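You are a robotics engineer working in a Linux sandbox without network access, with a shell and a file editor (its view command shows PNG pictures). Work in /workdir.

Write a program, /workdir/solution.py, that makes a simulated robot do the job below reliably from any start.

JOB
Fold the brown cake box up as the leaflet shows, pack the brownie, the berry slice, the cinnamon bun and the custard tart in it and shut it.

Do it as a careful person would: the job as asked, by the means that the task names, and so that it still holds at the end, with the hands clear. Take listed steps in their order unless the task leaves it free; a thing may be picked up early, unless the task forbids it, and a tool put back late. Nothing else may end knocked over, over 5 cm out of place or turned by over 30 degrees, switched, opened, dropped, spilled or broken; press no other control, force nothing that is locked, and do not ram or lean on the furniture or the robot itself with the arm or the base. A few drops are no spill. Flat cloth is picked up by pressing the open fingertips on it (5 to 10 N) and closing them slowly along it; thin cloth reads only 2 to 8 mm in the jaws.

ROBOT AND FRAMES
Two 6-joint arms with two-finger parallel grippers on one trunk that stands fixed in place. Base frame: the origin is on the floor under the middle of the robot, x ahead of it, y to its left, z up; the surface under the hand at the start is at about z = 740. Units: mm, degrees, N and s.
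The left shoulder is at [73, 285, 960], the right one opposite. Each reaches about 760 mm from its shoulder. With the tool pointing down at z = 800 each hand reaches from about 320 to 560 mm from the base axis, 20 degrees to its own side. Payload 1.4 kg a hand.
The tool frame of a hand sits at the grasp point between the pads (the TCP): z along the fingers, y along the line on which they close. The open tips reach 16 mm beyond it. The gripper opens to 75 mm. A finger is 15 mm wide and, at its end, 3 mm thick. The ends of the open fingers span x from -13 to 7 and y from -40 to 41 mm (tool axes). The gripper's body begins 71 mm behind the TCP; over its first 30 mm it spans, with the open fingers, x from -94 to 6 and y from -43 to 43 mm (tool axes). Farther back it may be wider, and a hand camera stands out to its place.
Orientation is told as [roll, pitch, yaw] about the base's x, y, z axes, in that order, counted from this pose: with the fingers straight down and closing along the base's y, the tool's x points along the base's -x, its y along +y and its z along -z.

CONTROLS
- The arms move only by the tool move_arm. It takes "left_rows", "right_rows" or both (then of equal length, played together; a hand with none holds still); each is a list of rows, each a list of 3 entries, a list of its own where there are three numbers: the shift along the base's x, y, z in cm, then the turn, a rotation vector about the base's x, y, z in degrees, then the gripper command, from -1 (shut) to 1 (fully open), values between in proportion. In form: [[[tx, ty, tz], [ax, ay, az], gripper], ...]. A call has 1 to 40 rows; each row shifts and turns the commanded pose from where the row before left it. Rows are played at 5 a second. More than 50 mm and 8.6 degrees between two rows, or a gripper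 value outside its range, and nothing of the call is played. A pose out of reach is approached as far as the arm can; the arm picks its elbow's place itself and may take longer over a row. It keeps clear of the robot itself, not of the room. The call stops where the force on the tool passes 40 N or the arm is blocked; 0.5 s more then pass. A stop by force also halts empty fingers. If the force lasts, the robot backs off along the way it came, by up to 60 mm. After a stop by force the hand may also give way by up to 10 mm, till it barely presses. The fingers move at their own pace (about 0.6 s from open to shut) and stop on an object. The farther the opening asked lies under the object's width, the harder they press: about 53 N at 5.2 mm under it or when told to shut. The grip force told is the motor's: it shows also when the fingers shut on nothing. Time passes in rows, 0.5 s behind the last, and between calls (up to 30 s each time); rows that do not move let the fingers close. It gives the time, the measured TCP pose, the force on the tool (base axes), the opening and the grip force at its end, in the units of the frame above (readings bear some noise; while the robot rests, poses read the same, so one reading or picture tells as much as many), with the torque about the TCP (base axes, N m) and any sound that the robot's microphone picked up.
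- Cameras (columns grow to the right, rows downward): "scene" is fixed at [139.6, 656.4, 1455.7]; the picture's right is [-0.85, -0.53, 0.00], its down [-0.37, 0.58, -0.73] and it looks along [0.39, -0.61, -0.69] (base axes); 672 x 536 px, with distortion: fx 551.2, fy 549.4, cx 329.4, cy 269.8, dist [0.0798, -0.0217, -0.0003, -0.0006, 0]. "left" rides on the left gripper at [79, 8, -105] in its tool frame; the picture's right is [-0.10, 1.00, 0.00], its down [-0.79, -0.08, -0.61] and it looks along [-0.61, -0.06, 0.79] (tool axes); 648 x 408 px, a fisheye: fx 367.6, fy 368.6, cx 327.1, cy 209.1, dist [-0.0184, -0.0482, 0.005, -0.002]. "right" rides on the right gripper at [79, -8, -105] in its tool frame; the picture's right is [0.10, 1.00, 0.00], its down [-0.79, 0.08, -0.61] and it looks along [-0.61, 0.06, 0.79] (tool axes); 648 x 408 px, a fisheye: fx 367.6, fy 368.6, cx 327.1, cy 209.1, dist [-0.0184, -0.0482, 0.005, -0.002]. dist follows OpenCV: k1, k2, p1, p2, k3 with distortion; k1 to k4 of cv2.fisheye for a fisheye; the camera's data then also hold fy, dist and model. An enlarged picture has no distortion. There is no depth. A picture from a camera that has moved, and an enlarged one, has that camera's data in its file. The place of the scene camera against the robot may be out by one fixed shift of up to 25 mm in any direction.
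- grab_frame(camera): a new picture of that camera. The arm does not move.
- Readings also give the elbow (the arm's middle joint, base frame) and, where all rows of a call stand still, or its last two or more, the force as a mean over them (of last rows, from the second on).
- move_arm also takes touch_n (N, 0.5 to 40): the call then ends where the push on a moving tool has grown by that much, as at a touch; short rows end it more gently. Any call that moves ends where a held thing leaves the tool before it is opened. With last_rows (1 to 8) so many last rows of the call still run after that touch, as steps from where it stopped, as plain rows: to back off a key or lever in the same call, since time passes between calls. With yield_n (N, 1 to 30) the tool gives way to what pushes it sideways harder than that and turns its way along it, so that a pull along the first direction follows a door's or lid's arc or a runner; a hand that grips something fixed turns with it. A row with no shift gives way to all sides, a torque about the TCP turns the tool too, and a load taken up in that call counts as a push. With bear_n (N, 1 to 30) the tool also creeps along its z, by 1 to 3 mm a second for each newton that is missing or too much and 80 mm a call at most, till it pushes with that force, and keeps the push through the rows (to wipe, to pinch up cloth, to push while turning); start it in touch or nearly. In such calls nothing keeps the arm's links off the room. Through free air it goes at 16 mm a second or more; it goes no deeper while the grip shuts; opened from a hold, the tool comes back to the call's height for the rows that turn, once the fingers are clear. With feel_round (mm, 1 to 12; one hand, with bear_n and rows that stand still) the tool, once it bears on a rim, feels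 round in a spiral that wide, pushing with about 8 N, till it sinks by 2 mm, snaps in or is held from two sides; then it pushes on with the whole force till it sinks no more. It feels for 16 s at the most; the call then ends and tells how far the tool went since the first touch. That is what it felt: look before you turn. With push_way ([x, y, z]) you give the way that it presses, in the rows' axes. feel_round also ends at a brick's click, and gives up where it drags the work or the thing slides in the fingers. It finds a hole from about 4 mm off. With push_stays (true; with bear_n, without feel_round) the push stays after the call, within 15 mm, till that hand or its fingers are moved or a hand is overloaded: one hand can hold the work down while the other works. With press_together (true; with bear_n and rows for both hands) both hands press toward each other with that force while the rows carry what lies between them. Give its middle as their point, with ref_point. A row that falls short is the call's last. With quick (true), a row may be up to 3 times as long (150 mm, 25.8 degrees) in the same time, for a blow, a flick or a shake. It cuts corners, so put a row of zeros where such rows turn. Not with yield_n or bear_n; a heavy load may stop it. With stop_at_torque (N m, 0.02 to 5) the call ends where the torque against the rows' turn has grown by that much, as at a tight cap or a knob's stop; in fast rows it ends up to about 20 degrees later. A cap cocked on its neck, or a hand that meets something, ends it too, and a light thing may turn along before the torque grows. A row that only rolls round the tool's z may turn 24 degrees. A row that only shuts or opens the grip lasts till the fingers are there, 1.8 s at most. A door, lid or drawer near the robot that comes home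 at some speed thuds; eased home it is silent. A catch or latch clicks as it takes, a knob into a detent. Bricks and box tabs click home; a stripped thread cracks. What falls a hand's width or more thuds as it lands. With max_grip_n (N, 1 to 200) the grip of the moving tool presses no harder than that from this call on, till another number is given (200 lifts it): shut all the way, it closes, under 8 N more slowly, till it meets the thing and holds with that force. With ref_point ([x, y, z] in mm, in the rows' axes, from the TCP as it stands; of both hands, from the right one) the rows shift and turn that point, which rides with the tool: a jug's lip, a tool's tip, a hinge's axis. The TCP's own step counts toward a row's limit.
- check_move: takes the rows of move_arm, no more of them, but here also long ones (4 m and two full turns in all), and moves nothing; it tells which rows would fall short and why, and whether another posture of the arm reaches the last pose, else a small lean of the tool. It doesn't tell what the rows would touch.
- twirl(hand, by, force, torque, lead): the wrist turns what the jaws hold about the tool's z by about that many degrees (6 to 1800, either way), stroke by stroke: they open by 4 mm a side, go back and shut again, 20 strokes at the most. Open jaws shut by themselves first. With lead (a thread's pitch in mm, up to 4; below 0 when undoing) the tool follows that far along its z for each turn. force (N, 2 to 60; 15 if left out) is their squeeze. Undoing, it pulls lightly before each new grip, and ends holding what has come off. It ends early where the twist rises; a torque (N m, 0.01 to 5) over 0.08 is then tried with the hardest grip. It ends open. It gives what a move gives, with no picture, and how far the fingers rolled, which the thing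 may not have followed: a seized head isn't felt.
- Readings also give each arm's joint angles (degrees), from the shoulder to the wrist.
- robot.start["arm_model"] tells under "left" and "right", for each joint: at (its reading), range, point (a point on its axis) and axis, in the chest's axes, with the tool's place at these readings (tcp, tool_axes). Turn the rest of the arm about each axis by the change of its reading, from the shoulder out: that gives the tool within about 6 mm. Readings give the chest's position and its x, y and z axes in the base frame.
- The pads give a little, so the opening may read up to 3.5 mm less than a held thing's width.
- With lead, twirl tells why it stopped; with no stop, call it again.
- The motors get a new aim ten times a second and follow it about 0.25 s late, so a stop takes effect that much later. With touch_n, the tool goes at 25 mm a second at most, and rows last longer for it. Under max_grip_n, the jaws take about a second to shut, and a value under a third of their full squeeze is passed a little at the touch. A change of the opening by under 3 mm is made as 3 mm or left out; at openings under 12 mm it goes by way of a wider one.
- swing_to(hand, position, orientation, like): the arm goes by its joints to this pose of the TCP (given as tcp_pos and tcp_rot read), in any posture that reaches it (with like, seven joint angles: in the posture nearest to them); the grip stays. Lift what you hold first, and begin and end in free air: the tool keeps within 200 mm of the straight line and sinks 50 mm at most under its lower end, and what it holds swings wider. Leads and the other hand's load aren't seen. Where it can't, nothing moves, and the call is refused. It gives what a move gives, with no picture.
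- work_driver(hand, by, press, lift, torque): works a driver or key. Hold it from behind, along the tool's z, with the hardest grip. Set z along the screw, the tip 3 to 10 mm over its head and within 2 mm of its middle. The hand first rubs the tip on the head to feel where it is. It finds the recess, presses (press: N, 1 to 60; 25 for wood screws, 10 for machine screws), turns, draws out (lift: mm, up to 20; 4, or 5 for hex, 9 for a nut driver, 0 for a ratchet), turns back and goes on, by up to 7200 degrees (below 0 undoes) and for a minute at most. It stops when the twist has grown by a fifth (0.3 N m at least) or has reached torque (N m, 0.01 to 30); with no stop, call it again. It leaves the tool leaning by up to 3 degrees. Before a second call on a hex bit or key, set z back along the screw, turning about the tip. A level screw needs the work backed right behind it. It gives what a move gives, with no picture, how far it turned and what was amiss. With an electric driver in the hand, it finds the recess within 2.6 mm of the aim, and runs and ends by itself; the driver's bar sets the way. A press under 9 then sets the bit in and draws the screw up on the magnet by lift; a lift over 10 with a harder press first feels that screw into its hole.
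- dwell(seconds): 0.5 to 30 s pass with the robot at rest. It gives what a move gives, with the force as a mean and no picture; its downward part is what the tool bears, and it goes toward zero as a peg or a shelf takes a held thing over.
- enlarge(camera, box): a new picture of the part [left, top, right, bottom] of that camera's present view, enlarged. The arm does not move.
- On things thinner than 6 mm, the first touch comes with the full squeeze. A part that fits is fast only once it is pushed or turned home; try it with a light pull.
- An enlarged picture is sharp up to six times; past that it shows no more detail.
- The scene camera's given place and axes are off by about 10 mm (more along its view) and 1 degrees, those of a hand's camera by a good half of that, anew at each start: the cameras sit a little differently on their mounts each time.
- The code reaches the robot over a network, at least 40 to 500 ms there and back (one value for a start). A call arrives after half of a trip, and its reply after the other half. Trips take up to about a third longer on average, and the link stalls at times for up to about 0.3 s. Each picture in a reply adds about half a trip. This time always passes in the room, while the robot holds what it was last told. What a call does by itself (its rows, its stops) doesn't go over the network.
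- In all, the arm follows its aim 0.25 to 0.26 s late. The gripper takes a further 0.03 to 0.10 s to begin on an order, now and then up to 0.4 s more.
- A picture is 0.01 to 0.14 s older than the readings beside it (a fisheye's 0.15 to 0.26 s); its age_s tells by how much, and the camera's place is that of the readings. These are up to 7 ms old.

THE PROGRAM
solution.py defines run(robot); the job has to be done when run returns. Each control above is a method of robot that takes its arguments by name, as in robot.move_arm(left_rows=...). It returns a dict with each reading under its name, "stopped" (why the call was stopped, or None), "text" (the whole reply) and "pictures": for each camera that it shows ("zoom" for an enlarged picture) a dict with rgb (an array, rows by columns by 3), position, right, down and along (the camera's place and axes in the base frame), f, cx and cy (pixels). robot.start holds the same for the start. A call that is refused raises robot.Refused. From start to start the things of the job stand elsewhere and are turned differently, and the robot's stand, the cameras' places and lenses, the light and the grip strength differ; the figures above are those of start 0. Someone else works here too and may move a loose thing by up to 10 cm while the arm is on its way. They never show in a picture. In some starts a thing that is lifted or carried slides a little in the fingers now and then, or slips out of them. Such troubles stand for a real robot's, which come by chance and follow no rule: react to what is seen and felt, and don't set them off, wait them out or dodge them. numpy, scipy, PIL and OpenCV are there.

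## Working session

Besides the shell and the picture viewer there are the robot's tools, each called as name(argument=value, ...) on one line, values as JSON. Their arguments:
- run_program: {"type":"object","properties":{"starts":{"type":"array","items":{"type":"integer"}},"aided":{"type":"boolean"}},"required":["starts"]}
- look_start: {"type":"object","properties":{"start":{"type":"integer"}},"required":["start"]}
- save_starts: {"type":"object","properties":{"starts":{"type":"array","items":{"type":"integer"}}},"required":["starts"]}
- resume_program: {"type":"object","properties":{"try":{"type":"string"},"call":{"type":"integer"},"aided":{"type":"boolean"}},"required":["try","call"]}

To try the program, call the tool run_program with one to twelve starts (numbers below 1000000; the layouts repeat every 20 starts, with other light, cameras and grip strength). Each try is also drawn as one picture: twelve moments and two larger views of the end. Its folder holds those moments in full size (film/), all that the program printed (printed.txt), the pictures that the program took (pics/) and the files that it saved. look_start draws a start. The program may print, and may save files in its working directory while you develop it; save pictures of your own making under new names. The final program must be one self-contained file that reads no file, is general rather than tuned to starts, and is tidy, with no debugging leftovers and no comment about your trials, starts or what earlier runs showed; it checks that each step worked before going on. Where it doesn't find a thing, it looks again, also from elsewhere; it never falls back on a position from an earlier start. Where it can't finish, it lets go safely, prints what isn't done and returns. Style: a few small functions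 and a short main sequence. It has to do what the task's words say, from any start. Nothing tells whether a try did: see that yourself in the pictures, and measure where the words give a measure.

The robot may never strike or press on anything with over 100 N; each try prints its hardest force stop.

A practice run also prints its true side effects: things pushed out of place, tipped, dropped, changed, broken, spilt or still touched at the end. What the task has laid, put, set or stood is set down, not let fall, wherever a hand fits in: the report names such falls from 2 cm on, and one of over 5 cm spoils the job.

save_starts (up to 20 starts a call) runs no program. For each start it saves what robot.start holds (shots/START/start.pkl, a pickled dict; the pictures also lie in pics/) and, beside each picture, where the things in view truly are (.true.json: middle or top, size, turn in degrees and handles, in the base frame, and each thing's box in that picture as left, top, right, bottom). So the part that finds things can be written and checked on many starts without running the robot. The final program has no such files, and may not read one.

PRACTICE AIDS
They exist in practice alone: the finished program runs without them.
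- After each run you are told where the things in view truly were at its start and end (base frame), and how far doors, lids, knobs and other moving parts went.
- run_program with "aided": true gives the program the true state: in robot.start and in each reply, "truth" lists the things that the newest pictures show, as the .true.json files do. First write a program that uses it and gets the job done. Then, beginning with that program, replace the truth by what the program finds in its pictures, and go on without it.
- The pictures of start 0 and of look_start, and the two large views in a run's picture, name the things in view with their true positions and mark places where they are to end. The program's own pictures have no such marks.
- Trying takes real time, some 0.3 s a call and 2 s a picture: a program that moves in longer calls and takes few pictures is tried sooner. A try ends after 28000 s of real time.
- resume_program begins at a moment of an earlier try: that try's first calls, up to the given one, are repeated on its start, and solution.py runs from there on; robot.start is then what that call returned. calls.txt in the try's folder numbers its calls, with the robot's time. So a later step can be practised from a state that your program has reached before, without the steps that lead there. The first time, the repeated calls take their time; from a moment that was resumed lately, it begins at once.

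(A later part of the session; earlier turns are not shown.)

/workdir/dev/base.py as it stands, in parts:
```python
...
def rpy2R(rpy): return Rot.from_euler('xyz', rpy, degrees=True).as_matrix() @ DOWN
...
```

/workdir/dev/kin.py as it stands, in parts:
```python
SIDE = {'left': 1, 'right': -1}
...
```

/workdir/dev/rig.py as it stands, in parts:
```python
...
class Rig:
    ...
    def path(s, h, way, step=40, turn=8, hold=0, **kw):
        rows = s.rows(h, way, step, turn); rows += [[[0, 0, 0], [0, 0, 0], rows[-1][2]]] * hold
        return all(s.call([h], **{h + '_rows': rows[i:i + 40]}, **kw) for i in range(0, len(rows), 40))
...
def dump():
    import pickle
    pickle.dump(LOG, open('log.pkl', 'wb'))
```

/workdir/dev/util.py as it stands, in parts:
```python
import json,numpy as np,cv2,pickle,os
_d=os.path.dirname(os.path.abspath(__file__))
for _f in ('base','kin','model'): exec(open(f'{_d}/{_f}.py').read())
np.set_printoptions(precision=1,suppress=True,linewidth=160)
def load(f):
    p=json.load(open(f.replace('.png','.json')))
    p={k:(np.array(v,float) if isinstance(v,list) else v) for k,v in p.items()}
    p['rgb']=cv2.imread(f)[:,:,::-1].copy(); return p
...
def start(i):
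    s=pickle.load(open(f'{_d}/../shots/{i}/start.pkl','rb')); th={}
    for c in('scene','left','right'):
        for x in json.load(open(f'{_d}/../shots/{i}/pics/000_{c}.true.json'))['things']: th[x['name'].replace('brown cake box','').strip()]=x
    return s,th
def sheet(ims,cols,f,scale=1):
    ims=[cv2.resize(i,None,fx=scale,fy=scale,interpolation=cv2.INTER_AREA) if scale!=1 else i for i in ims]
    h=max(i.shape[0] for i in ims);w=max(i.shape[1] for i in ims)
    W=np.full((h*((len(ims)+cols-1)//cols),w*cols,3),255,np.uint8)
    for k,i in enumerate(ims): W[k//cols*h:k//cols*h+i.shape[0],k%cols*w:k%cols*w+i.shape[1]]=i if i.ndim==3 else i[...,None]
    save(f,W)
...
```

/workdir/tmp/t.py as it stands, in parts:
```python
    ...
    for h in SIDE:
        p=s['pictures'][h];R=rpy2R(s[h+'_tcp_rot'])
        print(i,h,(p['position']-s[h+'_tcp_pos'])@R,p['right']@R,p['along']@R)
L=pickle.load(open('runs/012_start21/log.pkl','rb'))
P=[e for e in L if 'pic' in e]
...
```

View /workdir/tmp/a.png

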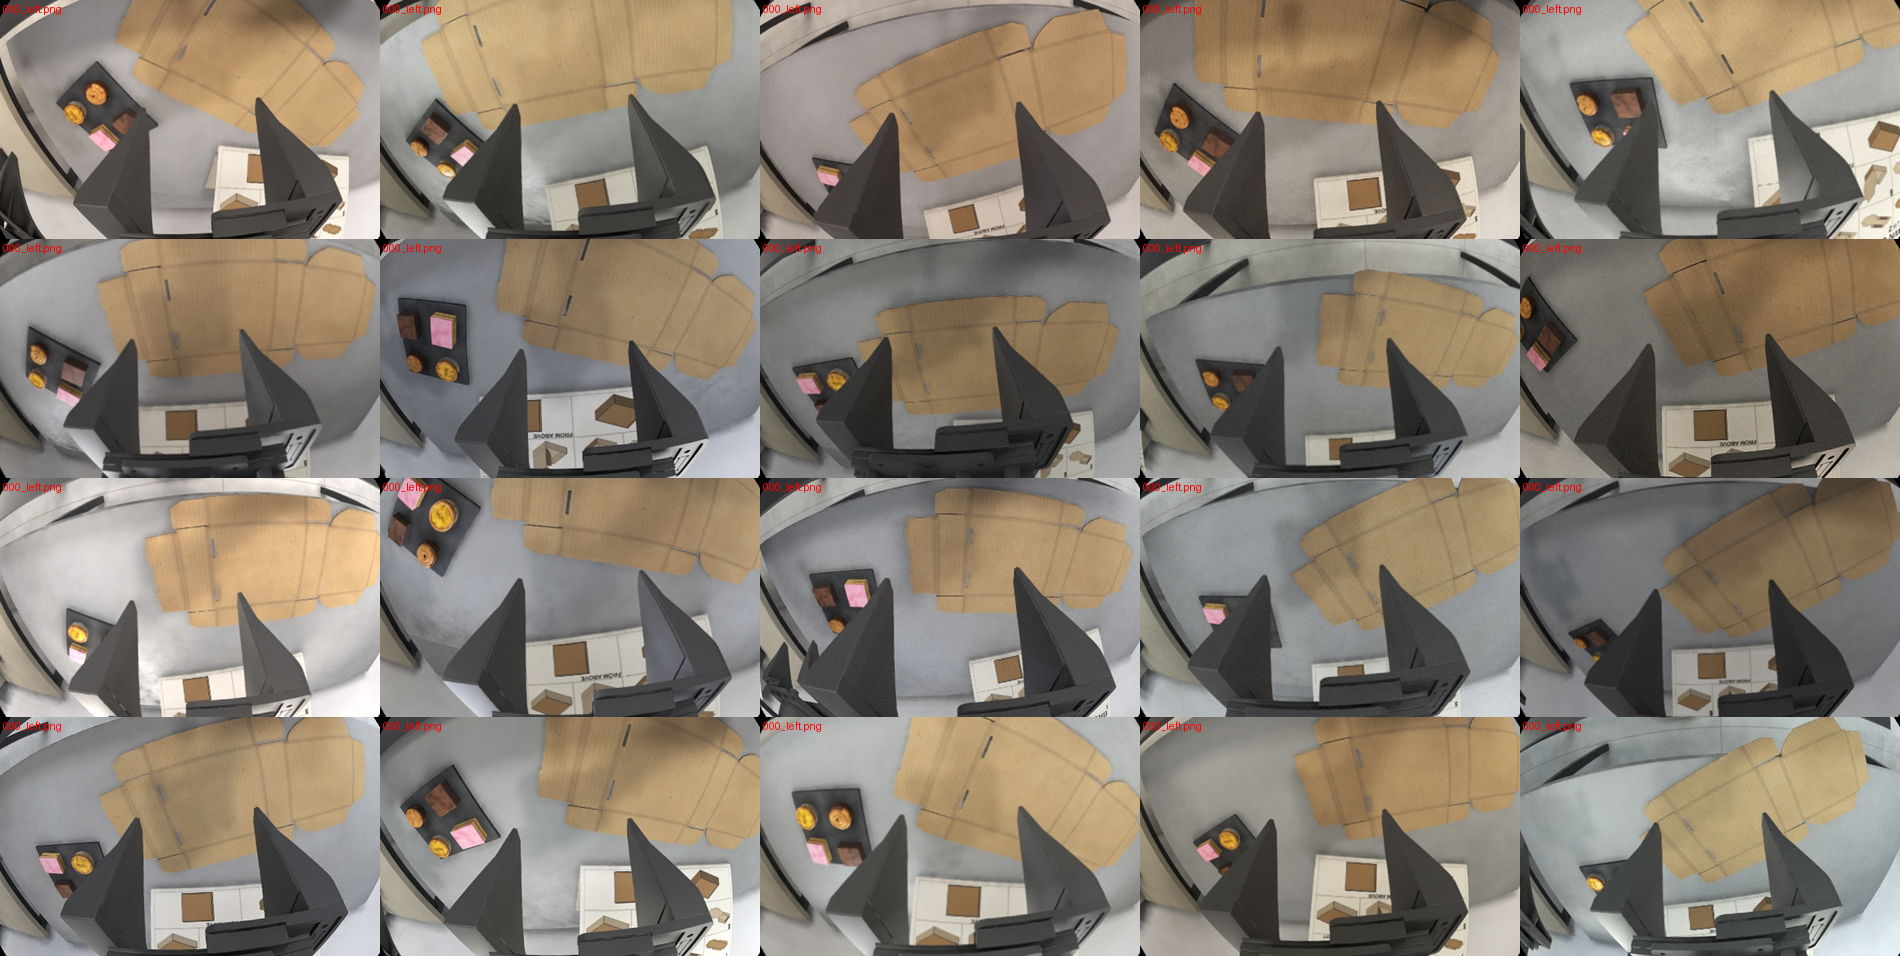

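View /workdir/tmp/b.png

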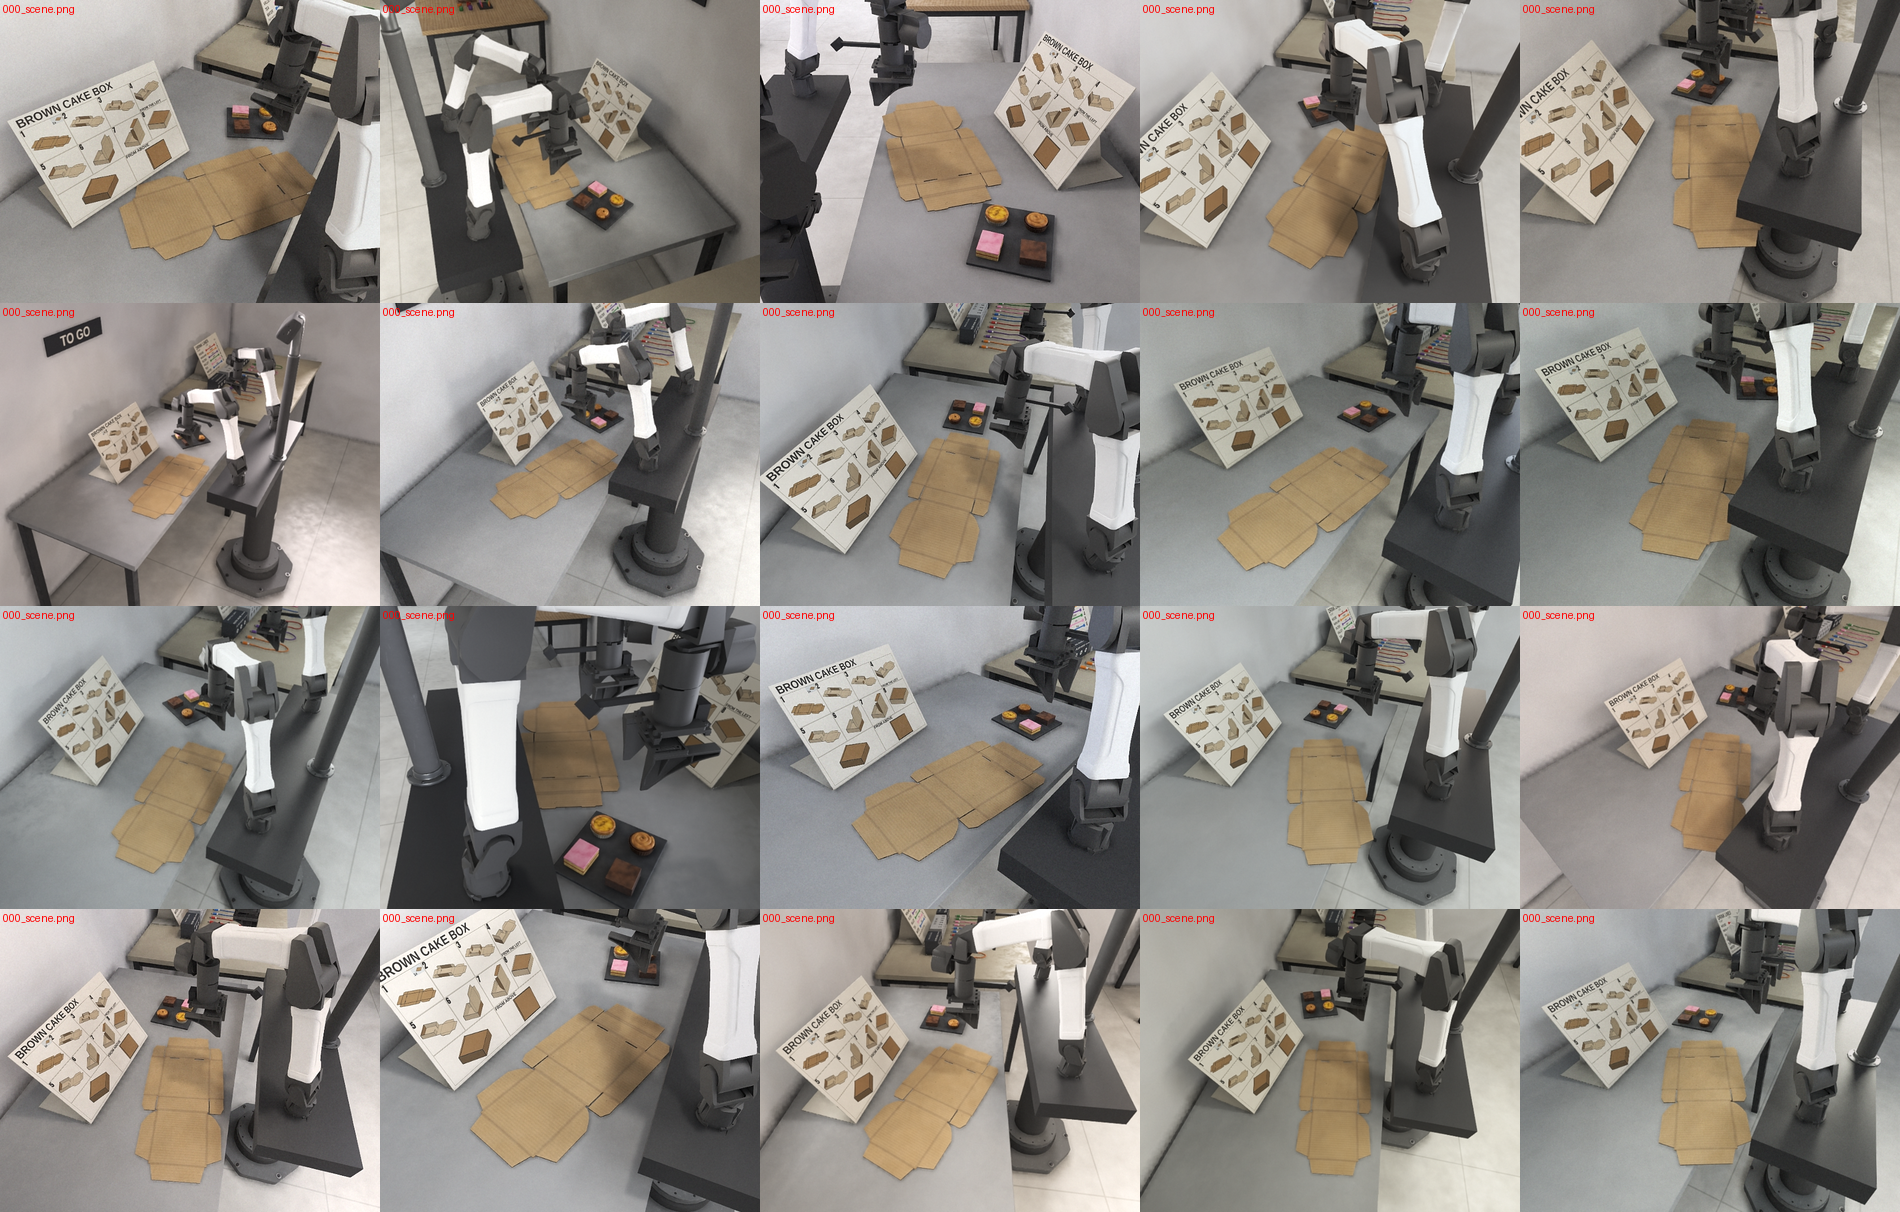

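```bash
cd /workdir
python3 - <<'E'
exec(open('dev/util.py').read().replace("os.path.dirname(os.path.abspath(__file__))","'dev'"))
L=pickle.load(open('runs/012_start21/log.pkl','rb'))
P=[l for l in L if 'pic' in l]
print(len(P),P[0]['pic'].keys()); 
print([ (l['cam'][0],l['r'][l['cam']+'_width']) for l in P])
for h in SIDE:
    l=[l for l in P if l['cam']==h][0]; p,R=np.array(l['r'][h+'_tcp_pos']),rpy2R(l['r'][h+'_tcp_rot']); pic=l['pic']
    print(h,np.round((pic['position']-p)@R,2).tolist(),np.round(np.array([pic['right'],pic['down'],pic['along']])@R,4).tolist())
sheet([l['pic']['rgb'] for l in P[:12]],4,'tmp/a.png',0.7)
s,_=start(7); im=s['pictures']['left']['rgb']; im2=start(10)[0]['pictures']['right']['rgb']
g=lambda im:(255*(cv2.resize(im[130:,60:600],None,fx=3,fy=3,interpolation=cv2.INTER_CUBIC)/255.)**.55).astype(np.uint8)
sheet([g(im),g(im2)],1,'tmp/b.png')
E
```

```text
32 dict_keys(['position', 'right', 'down', 'along', 'f', 'cx', 'cy', 'fy', 'dist', 'model', 'age_s', 'rgb'])
[('l', 75.0), ('l', 75.0), ('l', 75.0), ('l', 0.0), ('l', 75.0), ('l', 75.0), ('l', 75.0), ('l', 0.0), ('l', 74.3), ('l', 74.3), ('l', 74.3), ('l', 0.0), ('l', 74.5), ('l', 74.5), ('l', 74.5), ('l', 0.0), ('r', 75.0), ('r', 75.0), ('r', 75.0), ('r', 0.0), ('r', 74.8), ('r', 74.8), ('r', 74.8), ('r', 0.0), ('r', 75.0), ('r', 75.0), ('r', 75.0), ('r', 0.0), ('r', 75.0), ('r', 75.0), ('r', 75.0), ('r', 0.0)]
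left [79.61, 8.17, -105.77] [[-0.0963, 0.9954, -0.0004], [-0.7866, -0.0763, -0.6128], [-0.61, -0.0587, 0.7903]]
right [79.3, -7.7, -104.44] [[0.0985, 0.9952, 0.0], [-0.7874, 0.078, -0.6116], [-0.6086, 0.0602, 0.7913]]
```

View /workdir/tmp/b.png

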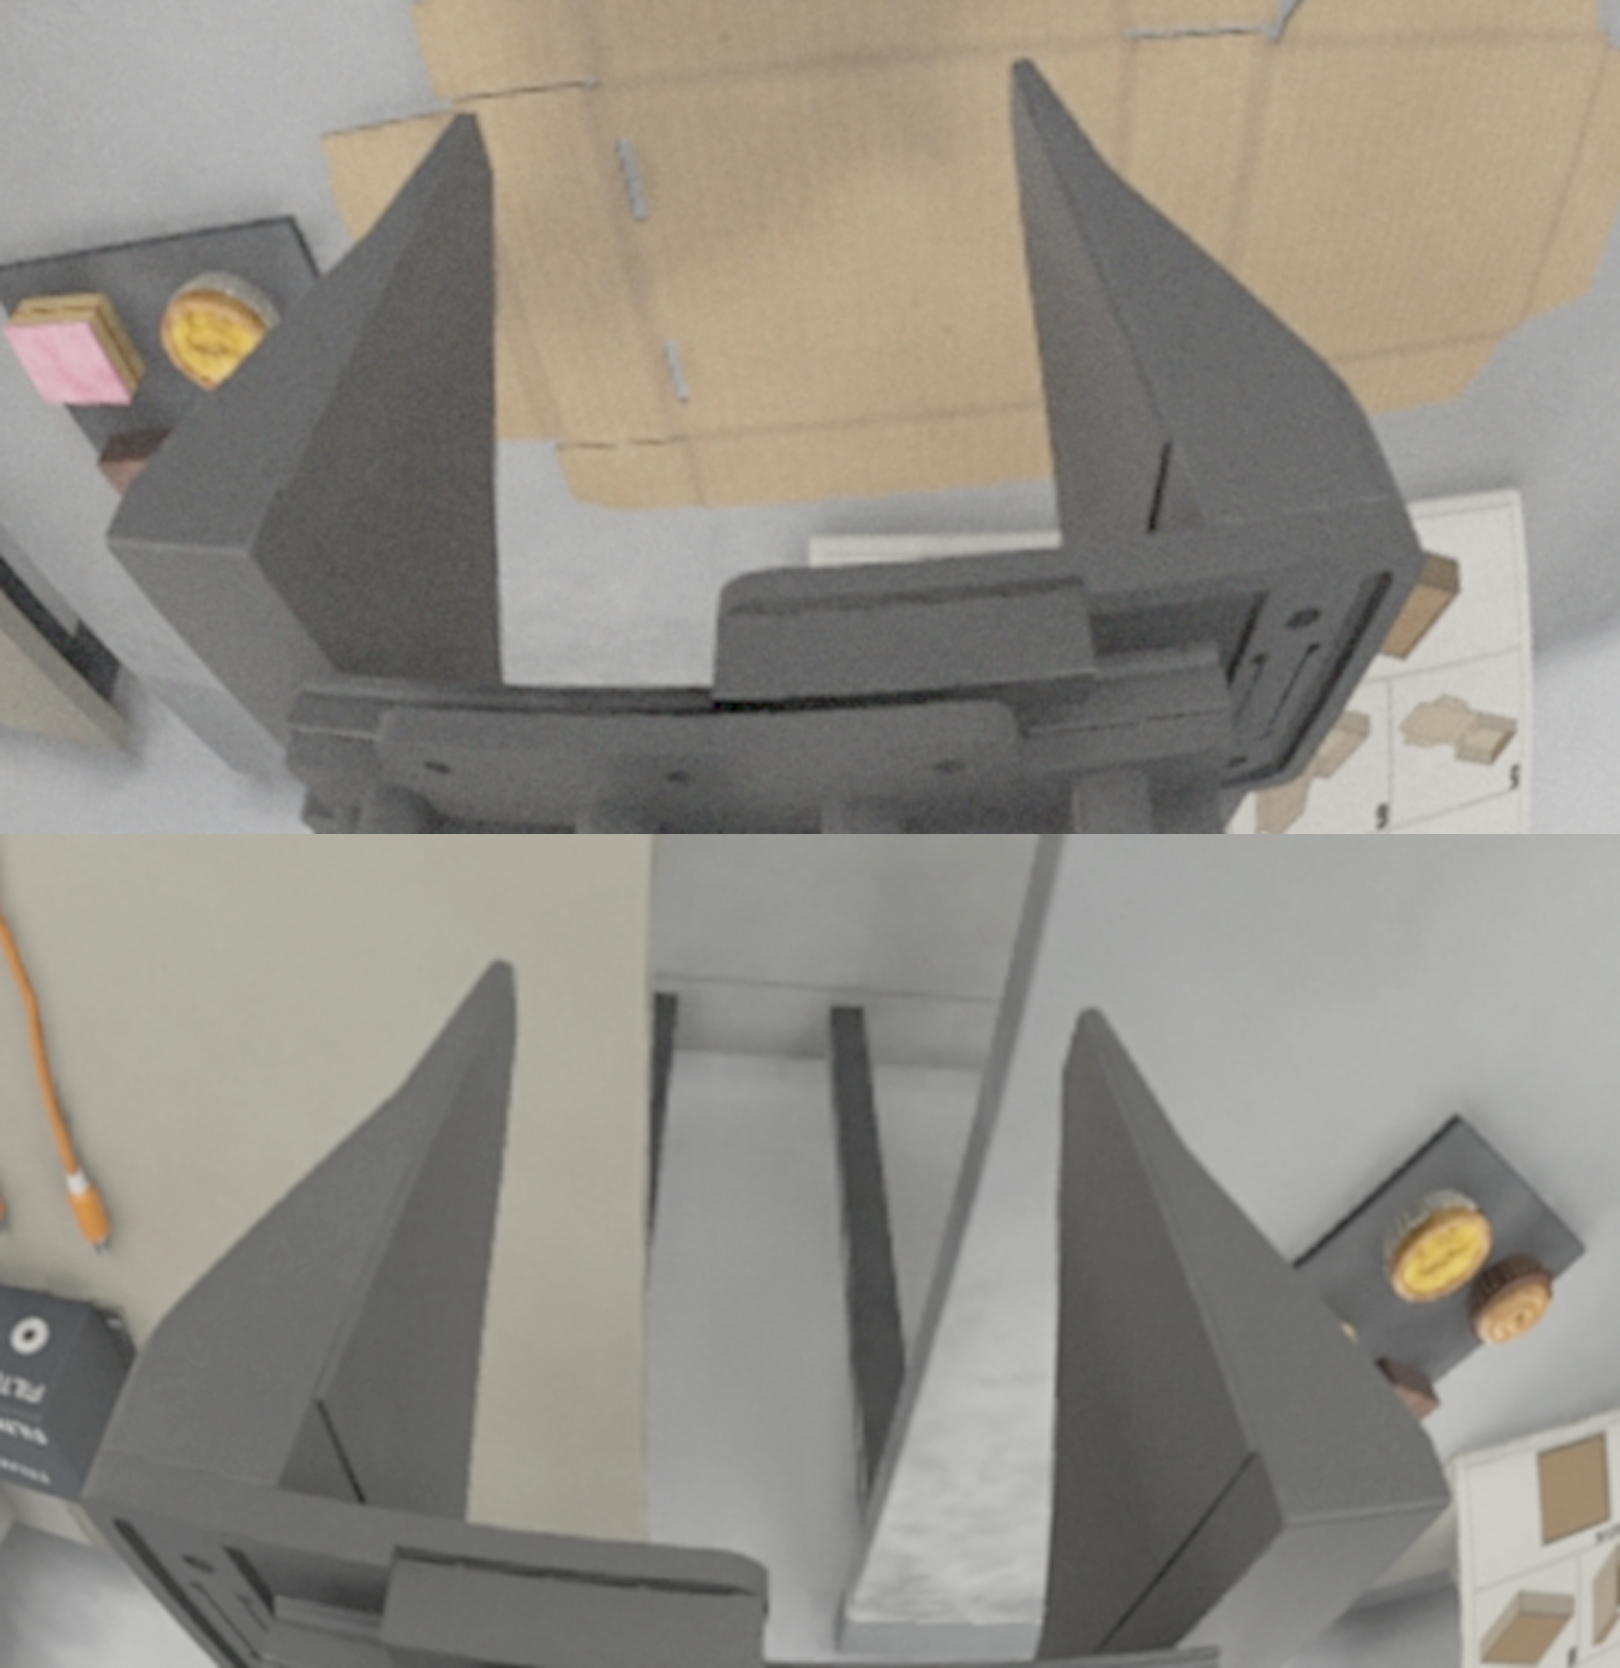

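```bash
cd /workdir; mkdir -p d2; cat > d2/geo.py <<'E'
import cv2
import numpy as np
from scipy.spatial.transform import Rotation

X, Y, Z = np.eye(3)
DOWN = np.diag([-1.0, 1.0, -1.0])
inv = np.linalg.inv


def unit(v):
    return np.asarray(v, float) / np.linalg.norm(v)


def pose(p=(0, 0, 0), R=np.eye(3)):
    T = np.eye(4)
    T[:3, :3], T[:3, 3] = R, p
    return T


def rot(axis, deg):
    return cv2.Rodrigues(unit(axis) * np.radians(deg))[0]


def hinge(at, axis, deg):
    """The motion that turns things about a line."""
    R = rot(axis, deg)
    return pose(np.asarray(at, float) - R @ at, R)


def twist(x):
    """The small motion given by a shift (mm) and a rotation vector (degrees)."""
    return pose(x[:3], cv2.Rodrigues(np.radians(x[3:6]))[0])


def untwist(T):
    return np.r_[T[:3, 3], Rotation.from_matrix(T[:3, :3]).as_rotvec(degrees=True)]


def apply(T, P):
    return np.asarray(P, float) @ T[:3, :3].T + T[:3, 3]


def camera_pose(pic):
    return pose(pic['position'], np.column_stack([pic['right'], pic['down'], pic['along']]))


def project(pic, P):
    """Pixels of points given in the camera's axes."""
    k, r = pic['dist'], np.hypot(P[..., 0], P[..., 1]) + 1e-9
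    if pic['model'] == 'fisheye':
        t = np.minimum(np.arctan2(r, P[..., 2]), 1.3)
        d = t * (1 + k[0] * t**2 + k[1] * t**4 + k[2] * t**6 + k[3] * t**8)
    else:
        t = r / np.maximum(P[..., 2], r / 1.3)
        d = t * (1 + k[0] * t**2 + k[1] * t**4 + k[4] * t**6)
    return P[..., :2] * (d / r)[..., None] * [pic['f'], pic['fy']] + [pic['cx'], pic['cy']]


def rays(pic, uv):
    """Unit rays, in the camera's axes, through these pixels."""
    t = np.linspace(0, 1.28 if pic['model'] == 'fisheye' else 0.9, 300)
    reach = (project(pic, np.c_[np.sin(t), 0 * t, np.cos(t)])[:, 0] - pic['cx']) / pic['f']
    xy = (np.asarray(uv, float) - [pic['cx'], pic['cy']]) / [pic['f'], pic['fy']]
    r = np.linalg.norm(xy, axis=-1, keepdims=True) + 1e-9
    a = np.interp(r, np.maximum.accumulate(reach), t)
    return np.concatenate([xy / r * np.sin(a), np.cos(a)], -1)


def sample(img, uv):
    uv = np.asarray(uv, np.float32)
    flat = uv.reshape(len(uv), -1, 2)
    out = cv2.remap(img, flat[..., 0], flat[..., 1], cv2.INTER_LINEAR, borderMode=cv2.BORDER_REPLICATE)
    return out.reshape(uv.shape[:-1] + img.shape[2:])


def along(line, step):
    """Evenly spaced points on a polyline, and its direction at each."""
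    pts, ways = [], []
    for a, b in zip(line[:-1], line[1:]):
        n = max(1, round(np.linalg.norm(b - a) / step))
        pts += [a + (b - a) * (i + 0.5) / n for i in range(n)]
        ways += [unit(b - a)] * n
    return np.array(pts), np.array(ways)


def image_normals(pic, P, ways):
    uv = project(pic, P)
    t = project(pic, P + 0.1 * ways) - uv
    return uv, t[:, ::-1] * [1, -1] / (np.linalg.norm(t, axis=1, keepdims=True) + 1e-12)


def best_step(response, s):
    """Place and height of the peak in each row, where nearer peaks count for more."""
    i = np.argmax((response * (1 - 0.4 * np.abs(s) / s[-1]))[:, 1:-1], axis=1) + 1
    a, b, c = (response[np.arange(len(i)), i + k] for k in (-1, 0, 1))
    return s[i] + np.clip((a - c) / np.minimum(2 * (a - 2 * b + c), -1e-6), -1, 1), b
E
cat > d2/off.py <<'E'
import json,pickle,os,sys,time
_d='/workdir/d2'
for _f in os.environ.get('MODS','geo').split(): exec(open(f'{_d}/{_f}.py').read())
np.set_printoptions(precision=2,suppress=True,linewidth=170)
def load(f):
    p=json.load(open(f.replace('.png','.json')))
    p={k:(np.array(v,float) if isinstance(v,list) else v) for k,v in p.items()}
    p['rgb']=cv2.imread(f)[:,:,::-1].copy(); return p
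def save(f,rgb): cv2.imwrite(f,np.ascontiguousarray(rgb[:,:,::-1]))
def start(i):
    s=pickle.load(open(f'/workdir/shots/{i}/start.pkl','rb')); th={}
    for c in('scene','left','right'):
        for x in json.load(open(f'/workdir/shots/{i}/pics/000_{c}.true.json'))['things']: th[x['name'].replace('brown cake box','').strip()]=x
    return s,th
def sheet(ims,cols,f,scale=1):
    ims=[cv2.resize(i,None,fx=scale,fy=scale,interpolation=cv2.INTER_AREA) if scale!=1 else i for i in ims]
    h=max(i.shape[0] for i in ims);w=max(i.shape[1] for i in ims)
    W=np.full((h*((len(ims)+cols-1)//cols),w*cols,3),255,np.uint8)
    for k,i in enumerate(ims): W[k//cols*h:k//cols*h+i.shape[0],k%cols*w:k%cols*w+i.shape[1]]=i if i.ndim==3 else i[...,None]
    save(f,W)
def dots(im,uv,col=(0,255,255),r=1):
    for p in uv:
        if np.all(np.abs(p)<5000): cv2.circle(im,tuple((p*8).astype(int).tolist()),int(r*8),col,-1,cv2.LINE_AA,3)
    return im
def tool_of(r,h): return pose(r[h+'_tcp_pos'],Rotation.from_euler('xyz',r[h+'_tcp_rot'],degrees=True).as_matrix()@DOWN)
E
cat > tmp/fing.py <<'E'
exec(open('d2/off.py').read())
from scipy.optimize import least_squares
D=[]
for i in range(20):
    s,_=start(i)
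    for h in('left','right'):
        pic=s['pictures'][h]; D.append(dict(h=h,pic=pic,w=min(75.0,s[h+'_width']),M=inv(tool_of(s,h))@camera_pose(pic),x=np.zeros(6),g=cv2.GaussianBlur(pic['rgb'].astype(np.float32).mean(2),(0,0),.8)))
for h in('left','right'): print(h,np.mean([untwist(d['M']) for d in D if d['h']==h],0),np.std([untwist(d['M']) for d in D if d['h']==h],0))
par=np.array([3,15.5,7,-12,18,-38,22,-58, 16,7,-7,-60.])
def lines(par):
    return [np.array([[7,par[6],par[7]],[7,par[4],par[5]],[7,par[2],par[3]],[7,par[0],par[1]]]),np.array([[par[9],par[0]-.5,par[8]],[par[9],.5,par[8]]]),np.array([[par[9]-1,0,par[8]],[par[10],0,par[8]],[par[11],0,-50]])]
NS=[(6,10,10),(2,),(5,22)]
def model(par,w):
    P=[];W=[]
    for l,ns in zip(lines(par),NS):
        for a,b,n in zip(l[:-1],l[1:],ns):
            P+=[a+(b-a)*(i+.5)/n for i in range(n)];W+=[unit(b-a)]*n
    P=np.array(P)+[0,w/2,0];W=np.array(W)
    return np.vstack([P,P*[1,-1,1]]),np.vstack([W,-W*[1,-1,1]])
def view(d,x,par):
    P,W=model(par,d['w']); T=inv(d['M']@twist(x)); return image_normals(d['pic'],apply(T,P),W@T[:3,:3].T)
for d in D:
    P,W=model(par,d['w']); T=inv(d['M']); Pc=apply(T,P); uv,n=view(d,d['x'],par); n=-n
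    G=np.stack(np.meshgrid(*[np.arange(-16,17,2.)]*3),-1).reshape(-1,3); U=project(d['pic'],Pc[None]-G[:,None]); lg=np.log(cv2.GaussianBlur(d['g'],(0,0),2)+10)
    sc=np.clip(sample(lg,U+4*n)-sample(lg,U-4*n),-.5,.5).mean(1); d['x'][:3]=G[sc.argmax()]
for it,reach in enumerate((10,8,5,4,3,3)):
    for d in D:
        uv,n=view(d,d['x'],par); n=-n; s=np.arange(-reach-1,reach+2.); pr=sample(d['g'],uv[:,None]+s[None,:,None]*n[:,None])
        off,st=best_step(pr[:,2:]-pr[:,:-2],s[1:-1]); d['t']=uv+off[:,None]*n; d['n']=n; d['ok']=(st>8)&(uv[:,1]<400)
    def res(d,x,par):
        P,_=model(par,d['w']); return ((project(d['pic'],apply(inv(d['M']@twist(x)),P))-d['t'])*d['n']).sum(1)*d['ok']
    sig=np.array([4,4,4,.5,.5,.5])
    for k in range(2):
        for d in D: d['x']=least_squares(lambda x:np.r_[res(d,x,par),x/sig],d['x'],loss='soft_l1',max_nfev=8).x
        m=np.mean([d['x'] for d in D],0)
        if it<3:
            for d in D: d['x']=d['x']-m*[0,0,0,1,1,1]
        fix=np.array([0,1,0,0,0,0,0,1,1,1,0,0])*10+.01
        p0=par.copy(); p0[[1,7,8,9]]=15.5,-58,16,7
        par=least_squares(lambda p:np.r_[np.concatenate([res(d,d['x'],p) for d in D]),(p-p0)*fix*10],par,loss='soft_l1',max_nfev=6).x
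    print(it,par,m,np.median([np.abs(res(d,d['x'],par))[d['ok']].mean() for d in D]))
print(np.std([d['x'] for d in D],0))
R=np.array([np.where(d['ok'],res(d,d['x'],par),np.nan) for d in D]); print(np.round(np.nanmedian(R,0),1))
pickle.dump((par,[d['x'] for d in D]),open('tmp/fing.pkl','wb'))
sheet([dots(d['pic']['rgb'].copy(),view(d,d['x'],par)[0])[100:] for d in D[:12]],3,'tmp/a.png')
E
time python3 tmp/fing.py
```

```text
left [  79.54    8.15 -105.89  -28.46  -31.38   91.77] [0.14 0.19 0.16 0.06 0.07 0.07]
right [  79.59   -7.44 -104.47  -30.57  -27.75   81.1 ] [0.83 0.16 0.63 0.05 0.07 0.08]
0 [ -0.89  15.5    5.12 -20.03  15.99 -44.3   20.51 -58.    15.31   1.84 -10.21 -54.  ] [-0.46  2.92  3.11  0.18  0.15 -0.08] 1.146243607639539
1 [ -2.    15.5    4.68 -19.75  16.72 -48.47  20.08 -58.    15.02   6.82 -10.52 -54.73] [-0.36  3.57  2.86  0.13  0.11 -0.06] 0.921432356879716
2 [ -2.45  15.5    4.32 -20.04  16.35 -48.71  19.66 -58.    15.23   6.9  -10.75 -55.09] [-0.41  3.9   3.08  0.09  0.13 -0.07] 0.9424572635884307
3 [ -2.44  15.5    4.41 -20.03  16.36 -48.72  19.72 -58.    15.25   6.98 -10.92 -55.37] [-0.4   4.02  3.34  0.16  0.12 -0.06] 0.5144474302686968
4 [ -2.37  15.5    4.43 -19.88  17.22 -50.78  19.63 -58.    15.32   6.98 -11.06 -55.78] [-0.38  4.05  3.55  0.24  0.12 -0.05] 0.4741161615913816
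5 [ -2.29  15.5    4.38 -19.56  17.62 -51.71  19.51 -58.    15.58   6.98 -11.06 -56.07] [-0.39  4.01  3.77  0.29  0.12 -0.05] 0.4731394075262956
[2.7  4.11 6.62 0.33 0.51 0.32]
[-1.1 -0.5 -0.  -0.3 -0.   0.1  0.   0.1  0.  -0.  -0.  -0.  -0.1 -0.1 -0.   0.2  0.3  0.4  0.3  0.2 -0.  -0.1 -0.1  0.9  nan  nan  0.9  1.4  2.7  1.2  0.3  0.4  0.5
  0.9  0.6  0.2 -0.1 -0.4 -0.7 -0.4 -0.4 -0.4 -0.3 -0.2 -0.2 -0.1 -0.   0.1  0.2  0.2  0.1  0.1  0.1  0.  -1.  -0.9 -0.5 -0.2 -0.1  0.   0.1  0.1  0.   0.   0.   0.1
  0.  -0.1 -0.1 -0.1 -0.1 -0.  -0.1 -0.1 -0.4 -0.7 -0.6 -0.8  0.9 -1.1  nan -1.4 -0.1 -0.   0.9  0.3  0.3  0.5  0.8  0.4  0.2 -0.1 -0.5 -0.6 -0.4 -0.4 -0.4 -0.2 -0.2
 -0.1 -0.   0.   0.1  0.1  0.2  0.1  0.2  0.2  0.1 -0.6]/workdir/tmp/fing.py:43: RuntimeWarning: All-NaN slice encountered
  R=np.array([np.where(d['ok'],res(d,d['x'],par),np.nan) for d in D]); print(np.round(np.nanmedian(R,0),1))

real	0m14.171s
user	0m16.980s
sys	0m0.316s
```

View /workdir/tmp/a.png

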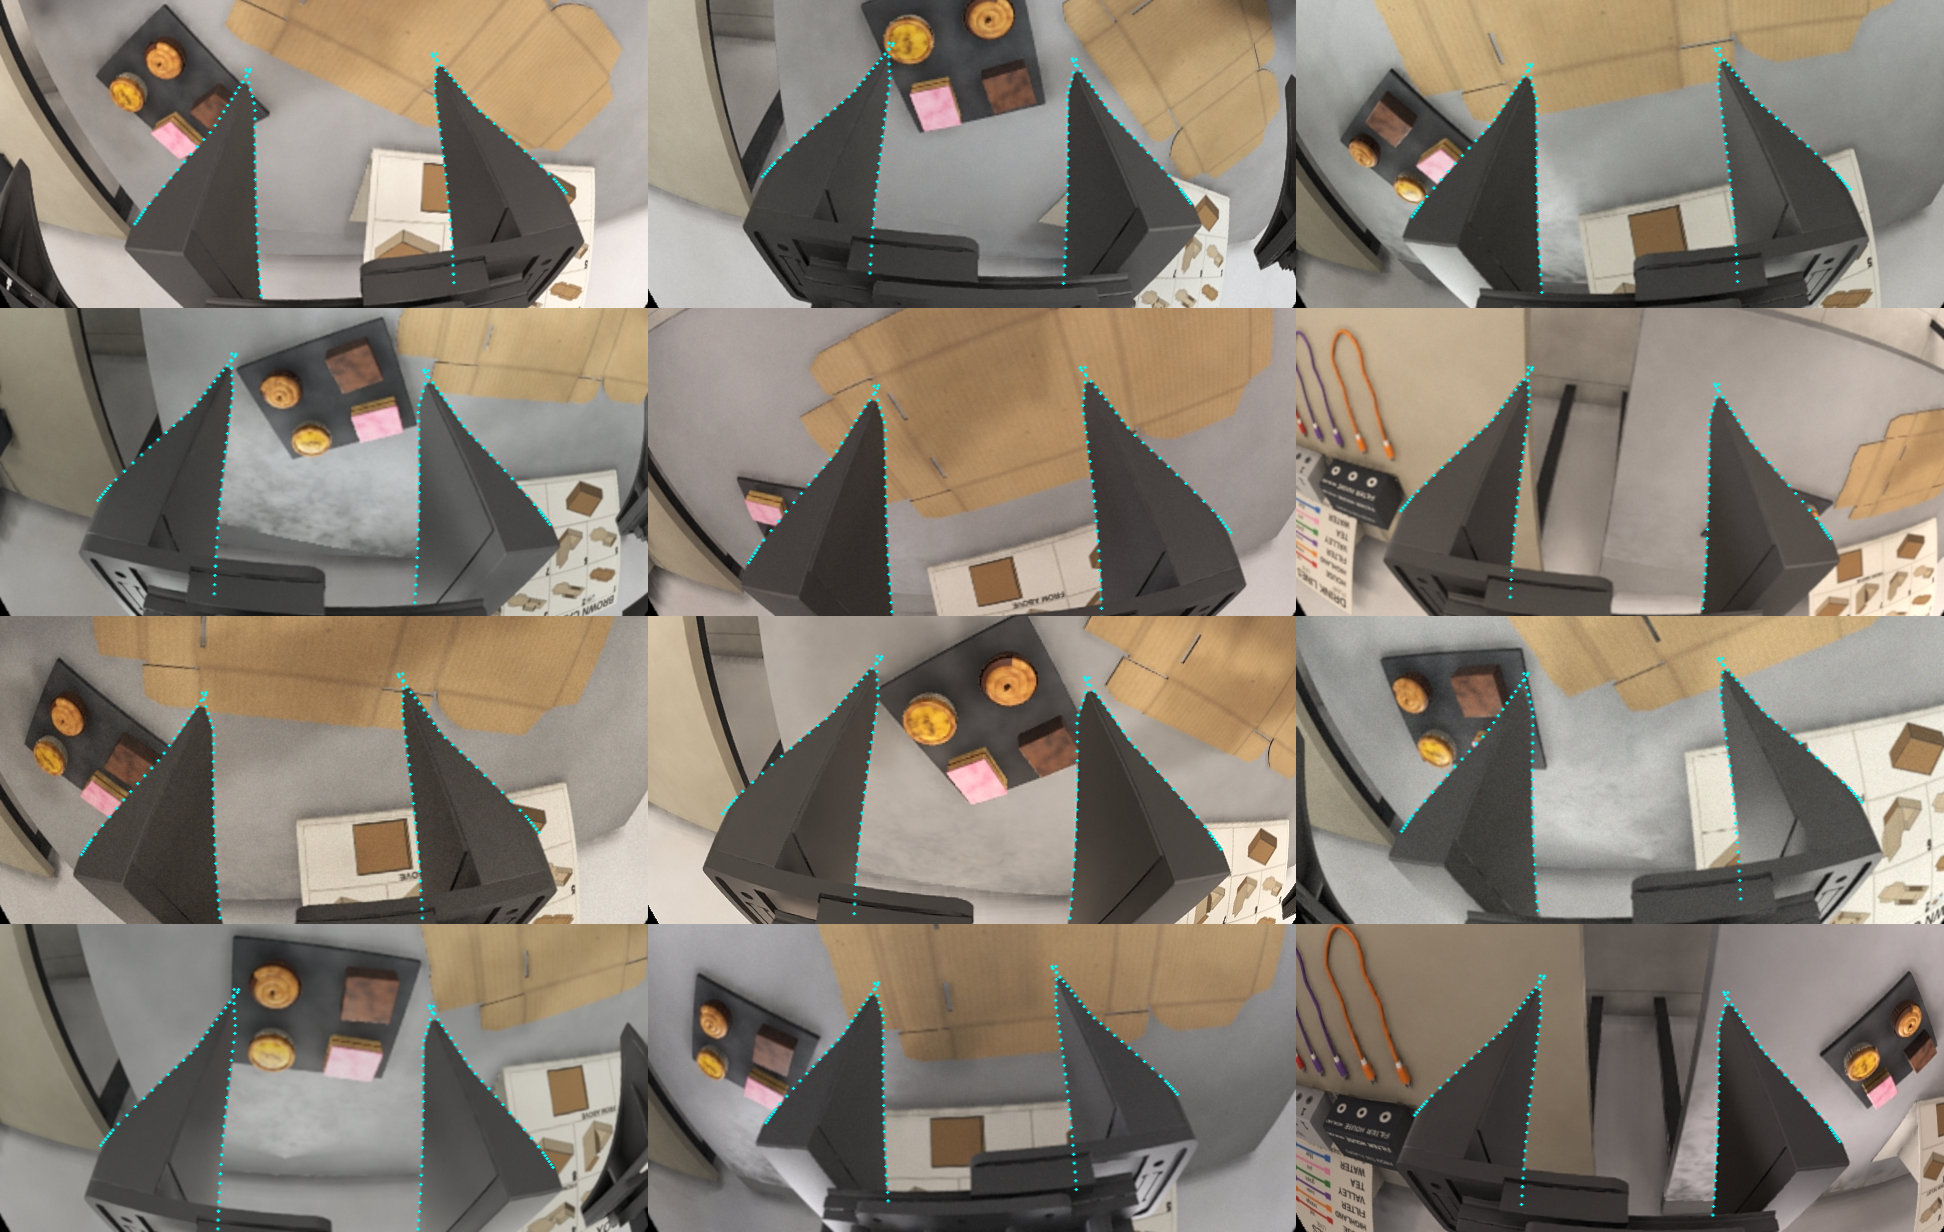

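```bash
cd /workdir; cat > tmp/fing2.py <<'E'
src=open('tmp/fing.py').read()
exec(src[:src.index("for d in D:\n    P,W=model")])
par,xs=pickle.load(open('tmp/fing.pkl','rb'))
out=[];tiles=[]
for d,x in zip(D,xs):
    T=inv(d['M']@twist(x)); ap=[]
    for s in(1,-1):
        u=project(d['pic'],apply(T,[[7,s*(d['w']/2),11]]))[0]
        x0,y0=int(u[0])-20,int(u[1])-20
        c=cv2.resize(d['g'][y0:y0+60,x0:x0+40],None,fx=8,fy=8,interpolation=cv2.INTER_CUBIC)
        fg=np.median(c[300:340,150:170]) if 0 else np.percentile(c[240:],10); bg=np.median(c[:80])
        m=(c<(fg+bg)/2).astype(np.uint8); n,lab=cv2.connectedComponents(m); k=np.bincount(lab[400:][lab[400:]>0]).argmax() if (lab[400:]>0).any() else 0
        ys,xx=np.nonzero(lab==k); y=ys.min(); ap.append([x0+(xx[ys<y+8].mean()+.5)/8-.5,y0+y/8-.5] if y>40 and bg>fg+30 else [np.nan]*2)
        if len(tiles)<16: tiles.append(np.clip((c-fg+20)*200/(bg-fg+20),0,255).astype(np.uint8))
    r=rays(d['pic'],np.array(ap))@d['M'][:3,:3].T; o=d['M'][:3,3]
    # both apexes have the same x, z and lie w+2.6 apart
    a=r/r[:,2:]; k=(d['w']+2.6)/(a[0,1]-a[1,1]); P=o+k*a
    out.append([*P.mean(0),P[0,0]-P[1,0]])
out=np.array(out); print(np.round(out,1)[:14])
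for k in(0,1): print(np.nanmean(out[k::2],0),np.nanstd(out[k::2],0),np.isfinite(out[k::2,0]).sum())
sheet(tiles,8,'tmp/a.png',.6)
E
python3 tmp/fing2.py
```

```text
left [  79.54    8.15 -105.89  -28.46  -31.38   91.77] [0.14 0.19 0.16 0.06 0.07 0.07]
right [  79.59   -7.44 -104.47  -30.57  -27.75   81.1 ] [0.83 0.16 0.63 0.05 0.07 0.08]
[[14.9  3.5  3.9 -8.4]
 [ nan  nan  nan  nan]
 [ 7.5  1.4 13.6 -0.2]
 [10.2  0.6 12.1  0.7]
 [ 9.8  2.8 -0.9  0.7]
 [ 1.6  0.7 14.3 -0.6]
 [ 8.5 -8.3  4.   0.3]
 [16.5  1.7  2.9 -1.2]
 [ nan  nan  nan  nan]
 [ nan  nan  nan  nan]
 [ 6.2 -3.6 21.9  0.5]
 [ 4.9  4.5 16.6 -0.2]
 [-0.9  2.7 17.4 -0.4]
 [ nan  nan  nan  nan]]
[ 7.73 -0.3  11.62 -0.82] [7.   4.33 7.67 2.34] 19
[ 7.02  0.43 13.02 -0.24] [5.23 2.16 5.31 0.58] 15
```

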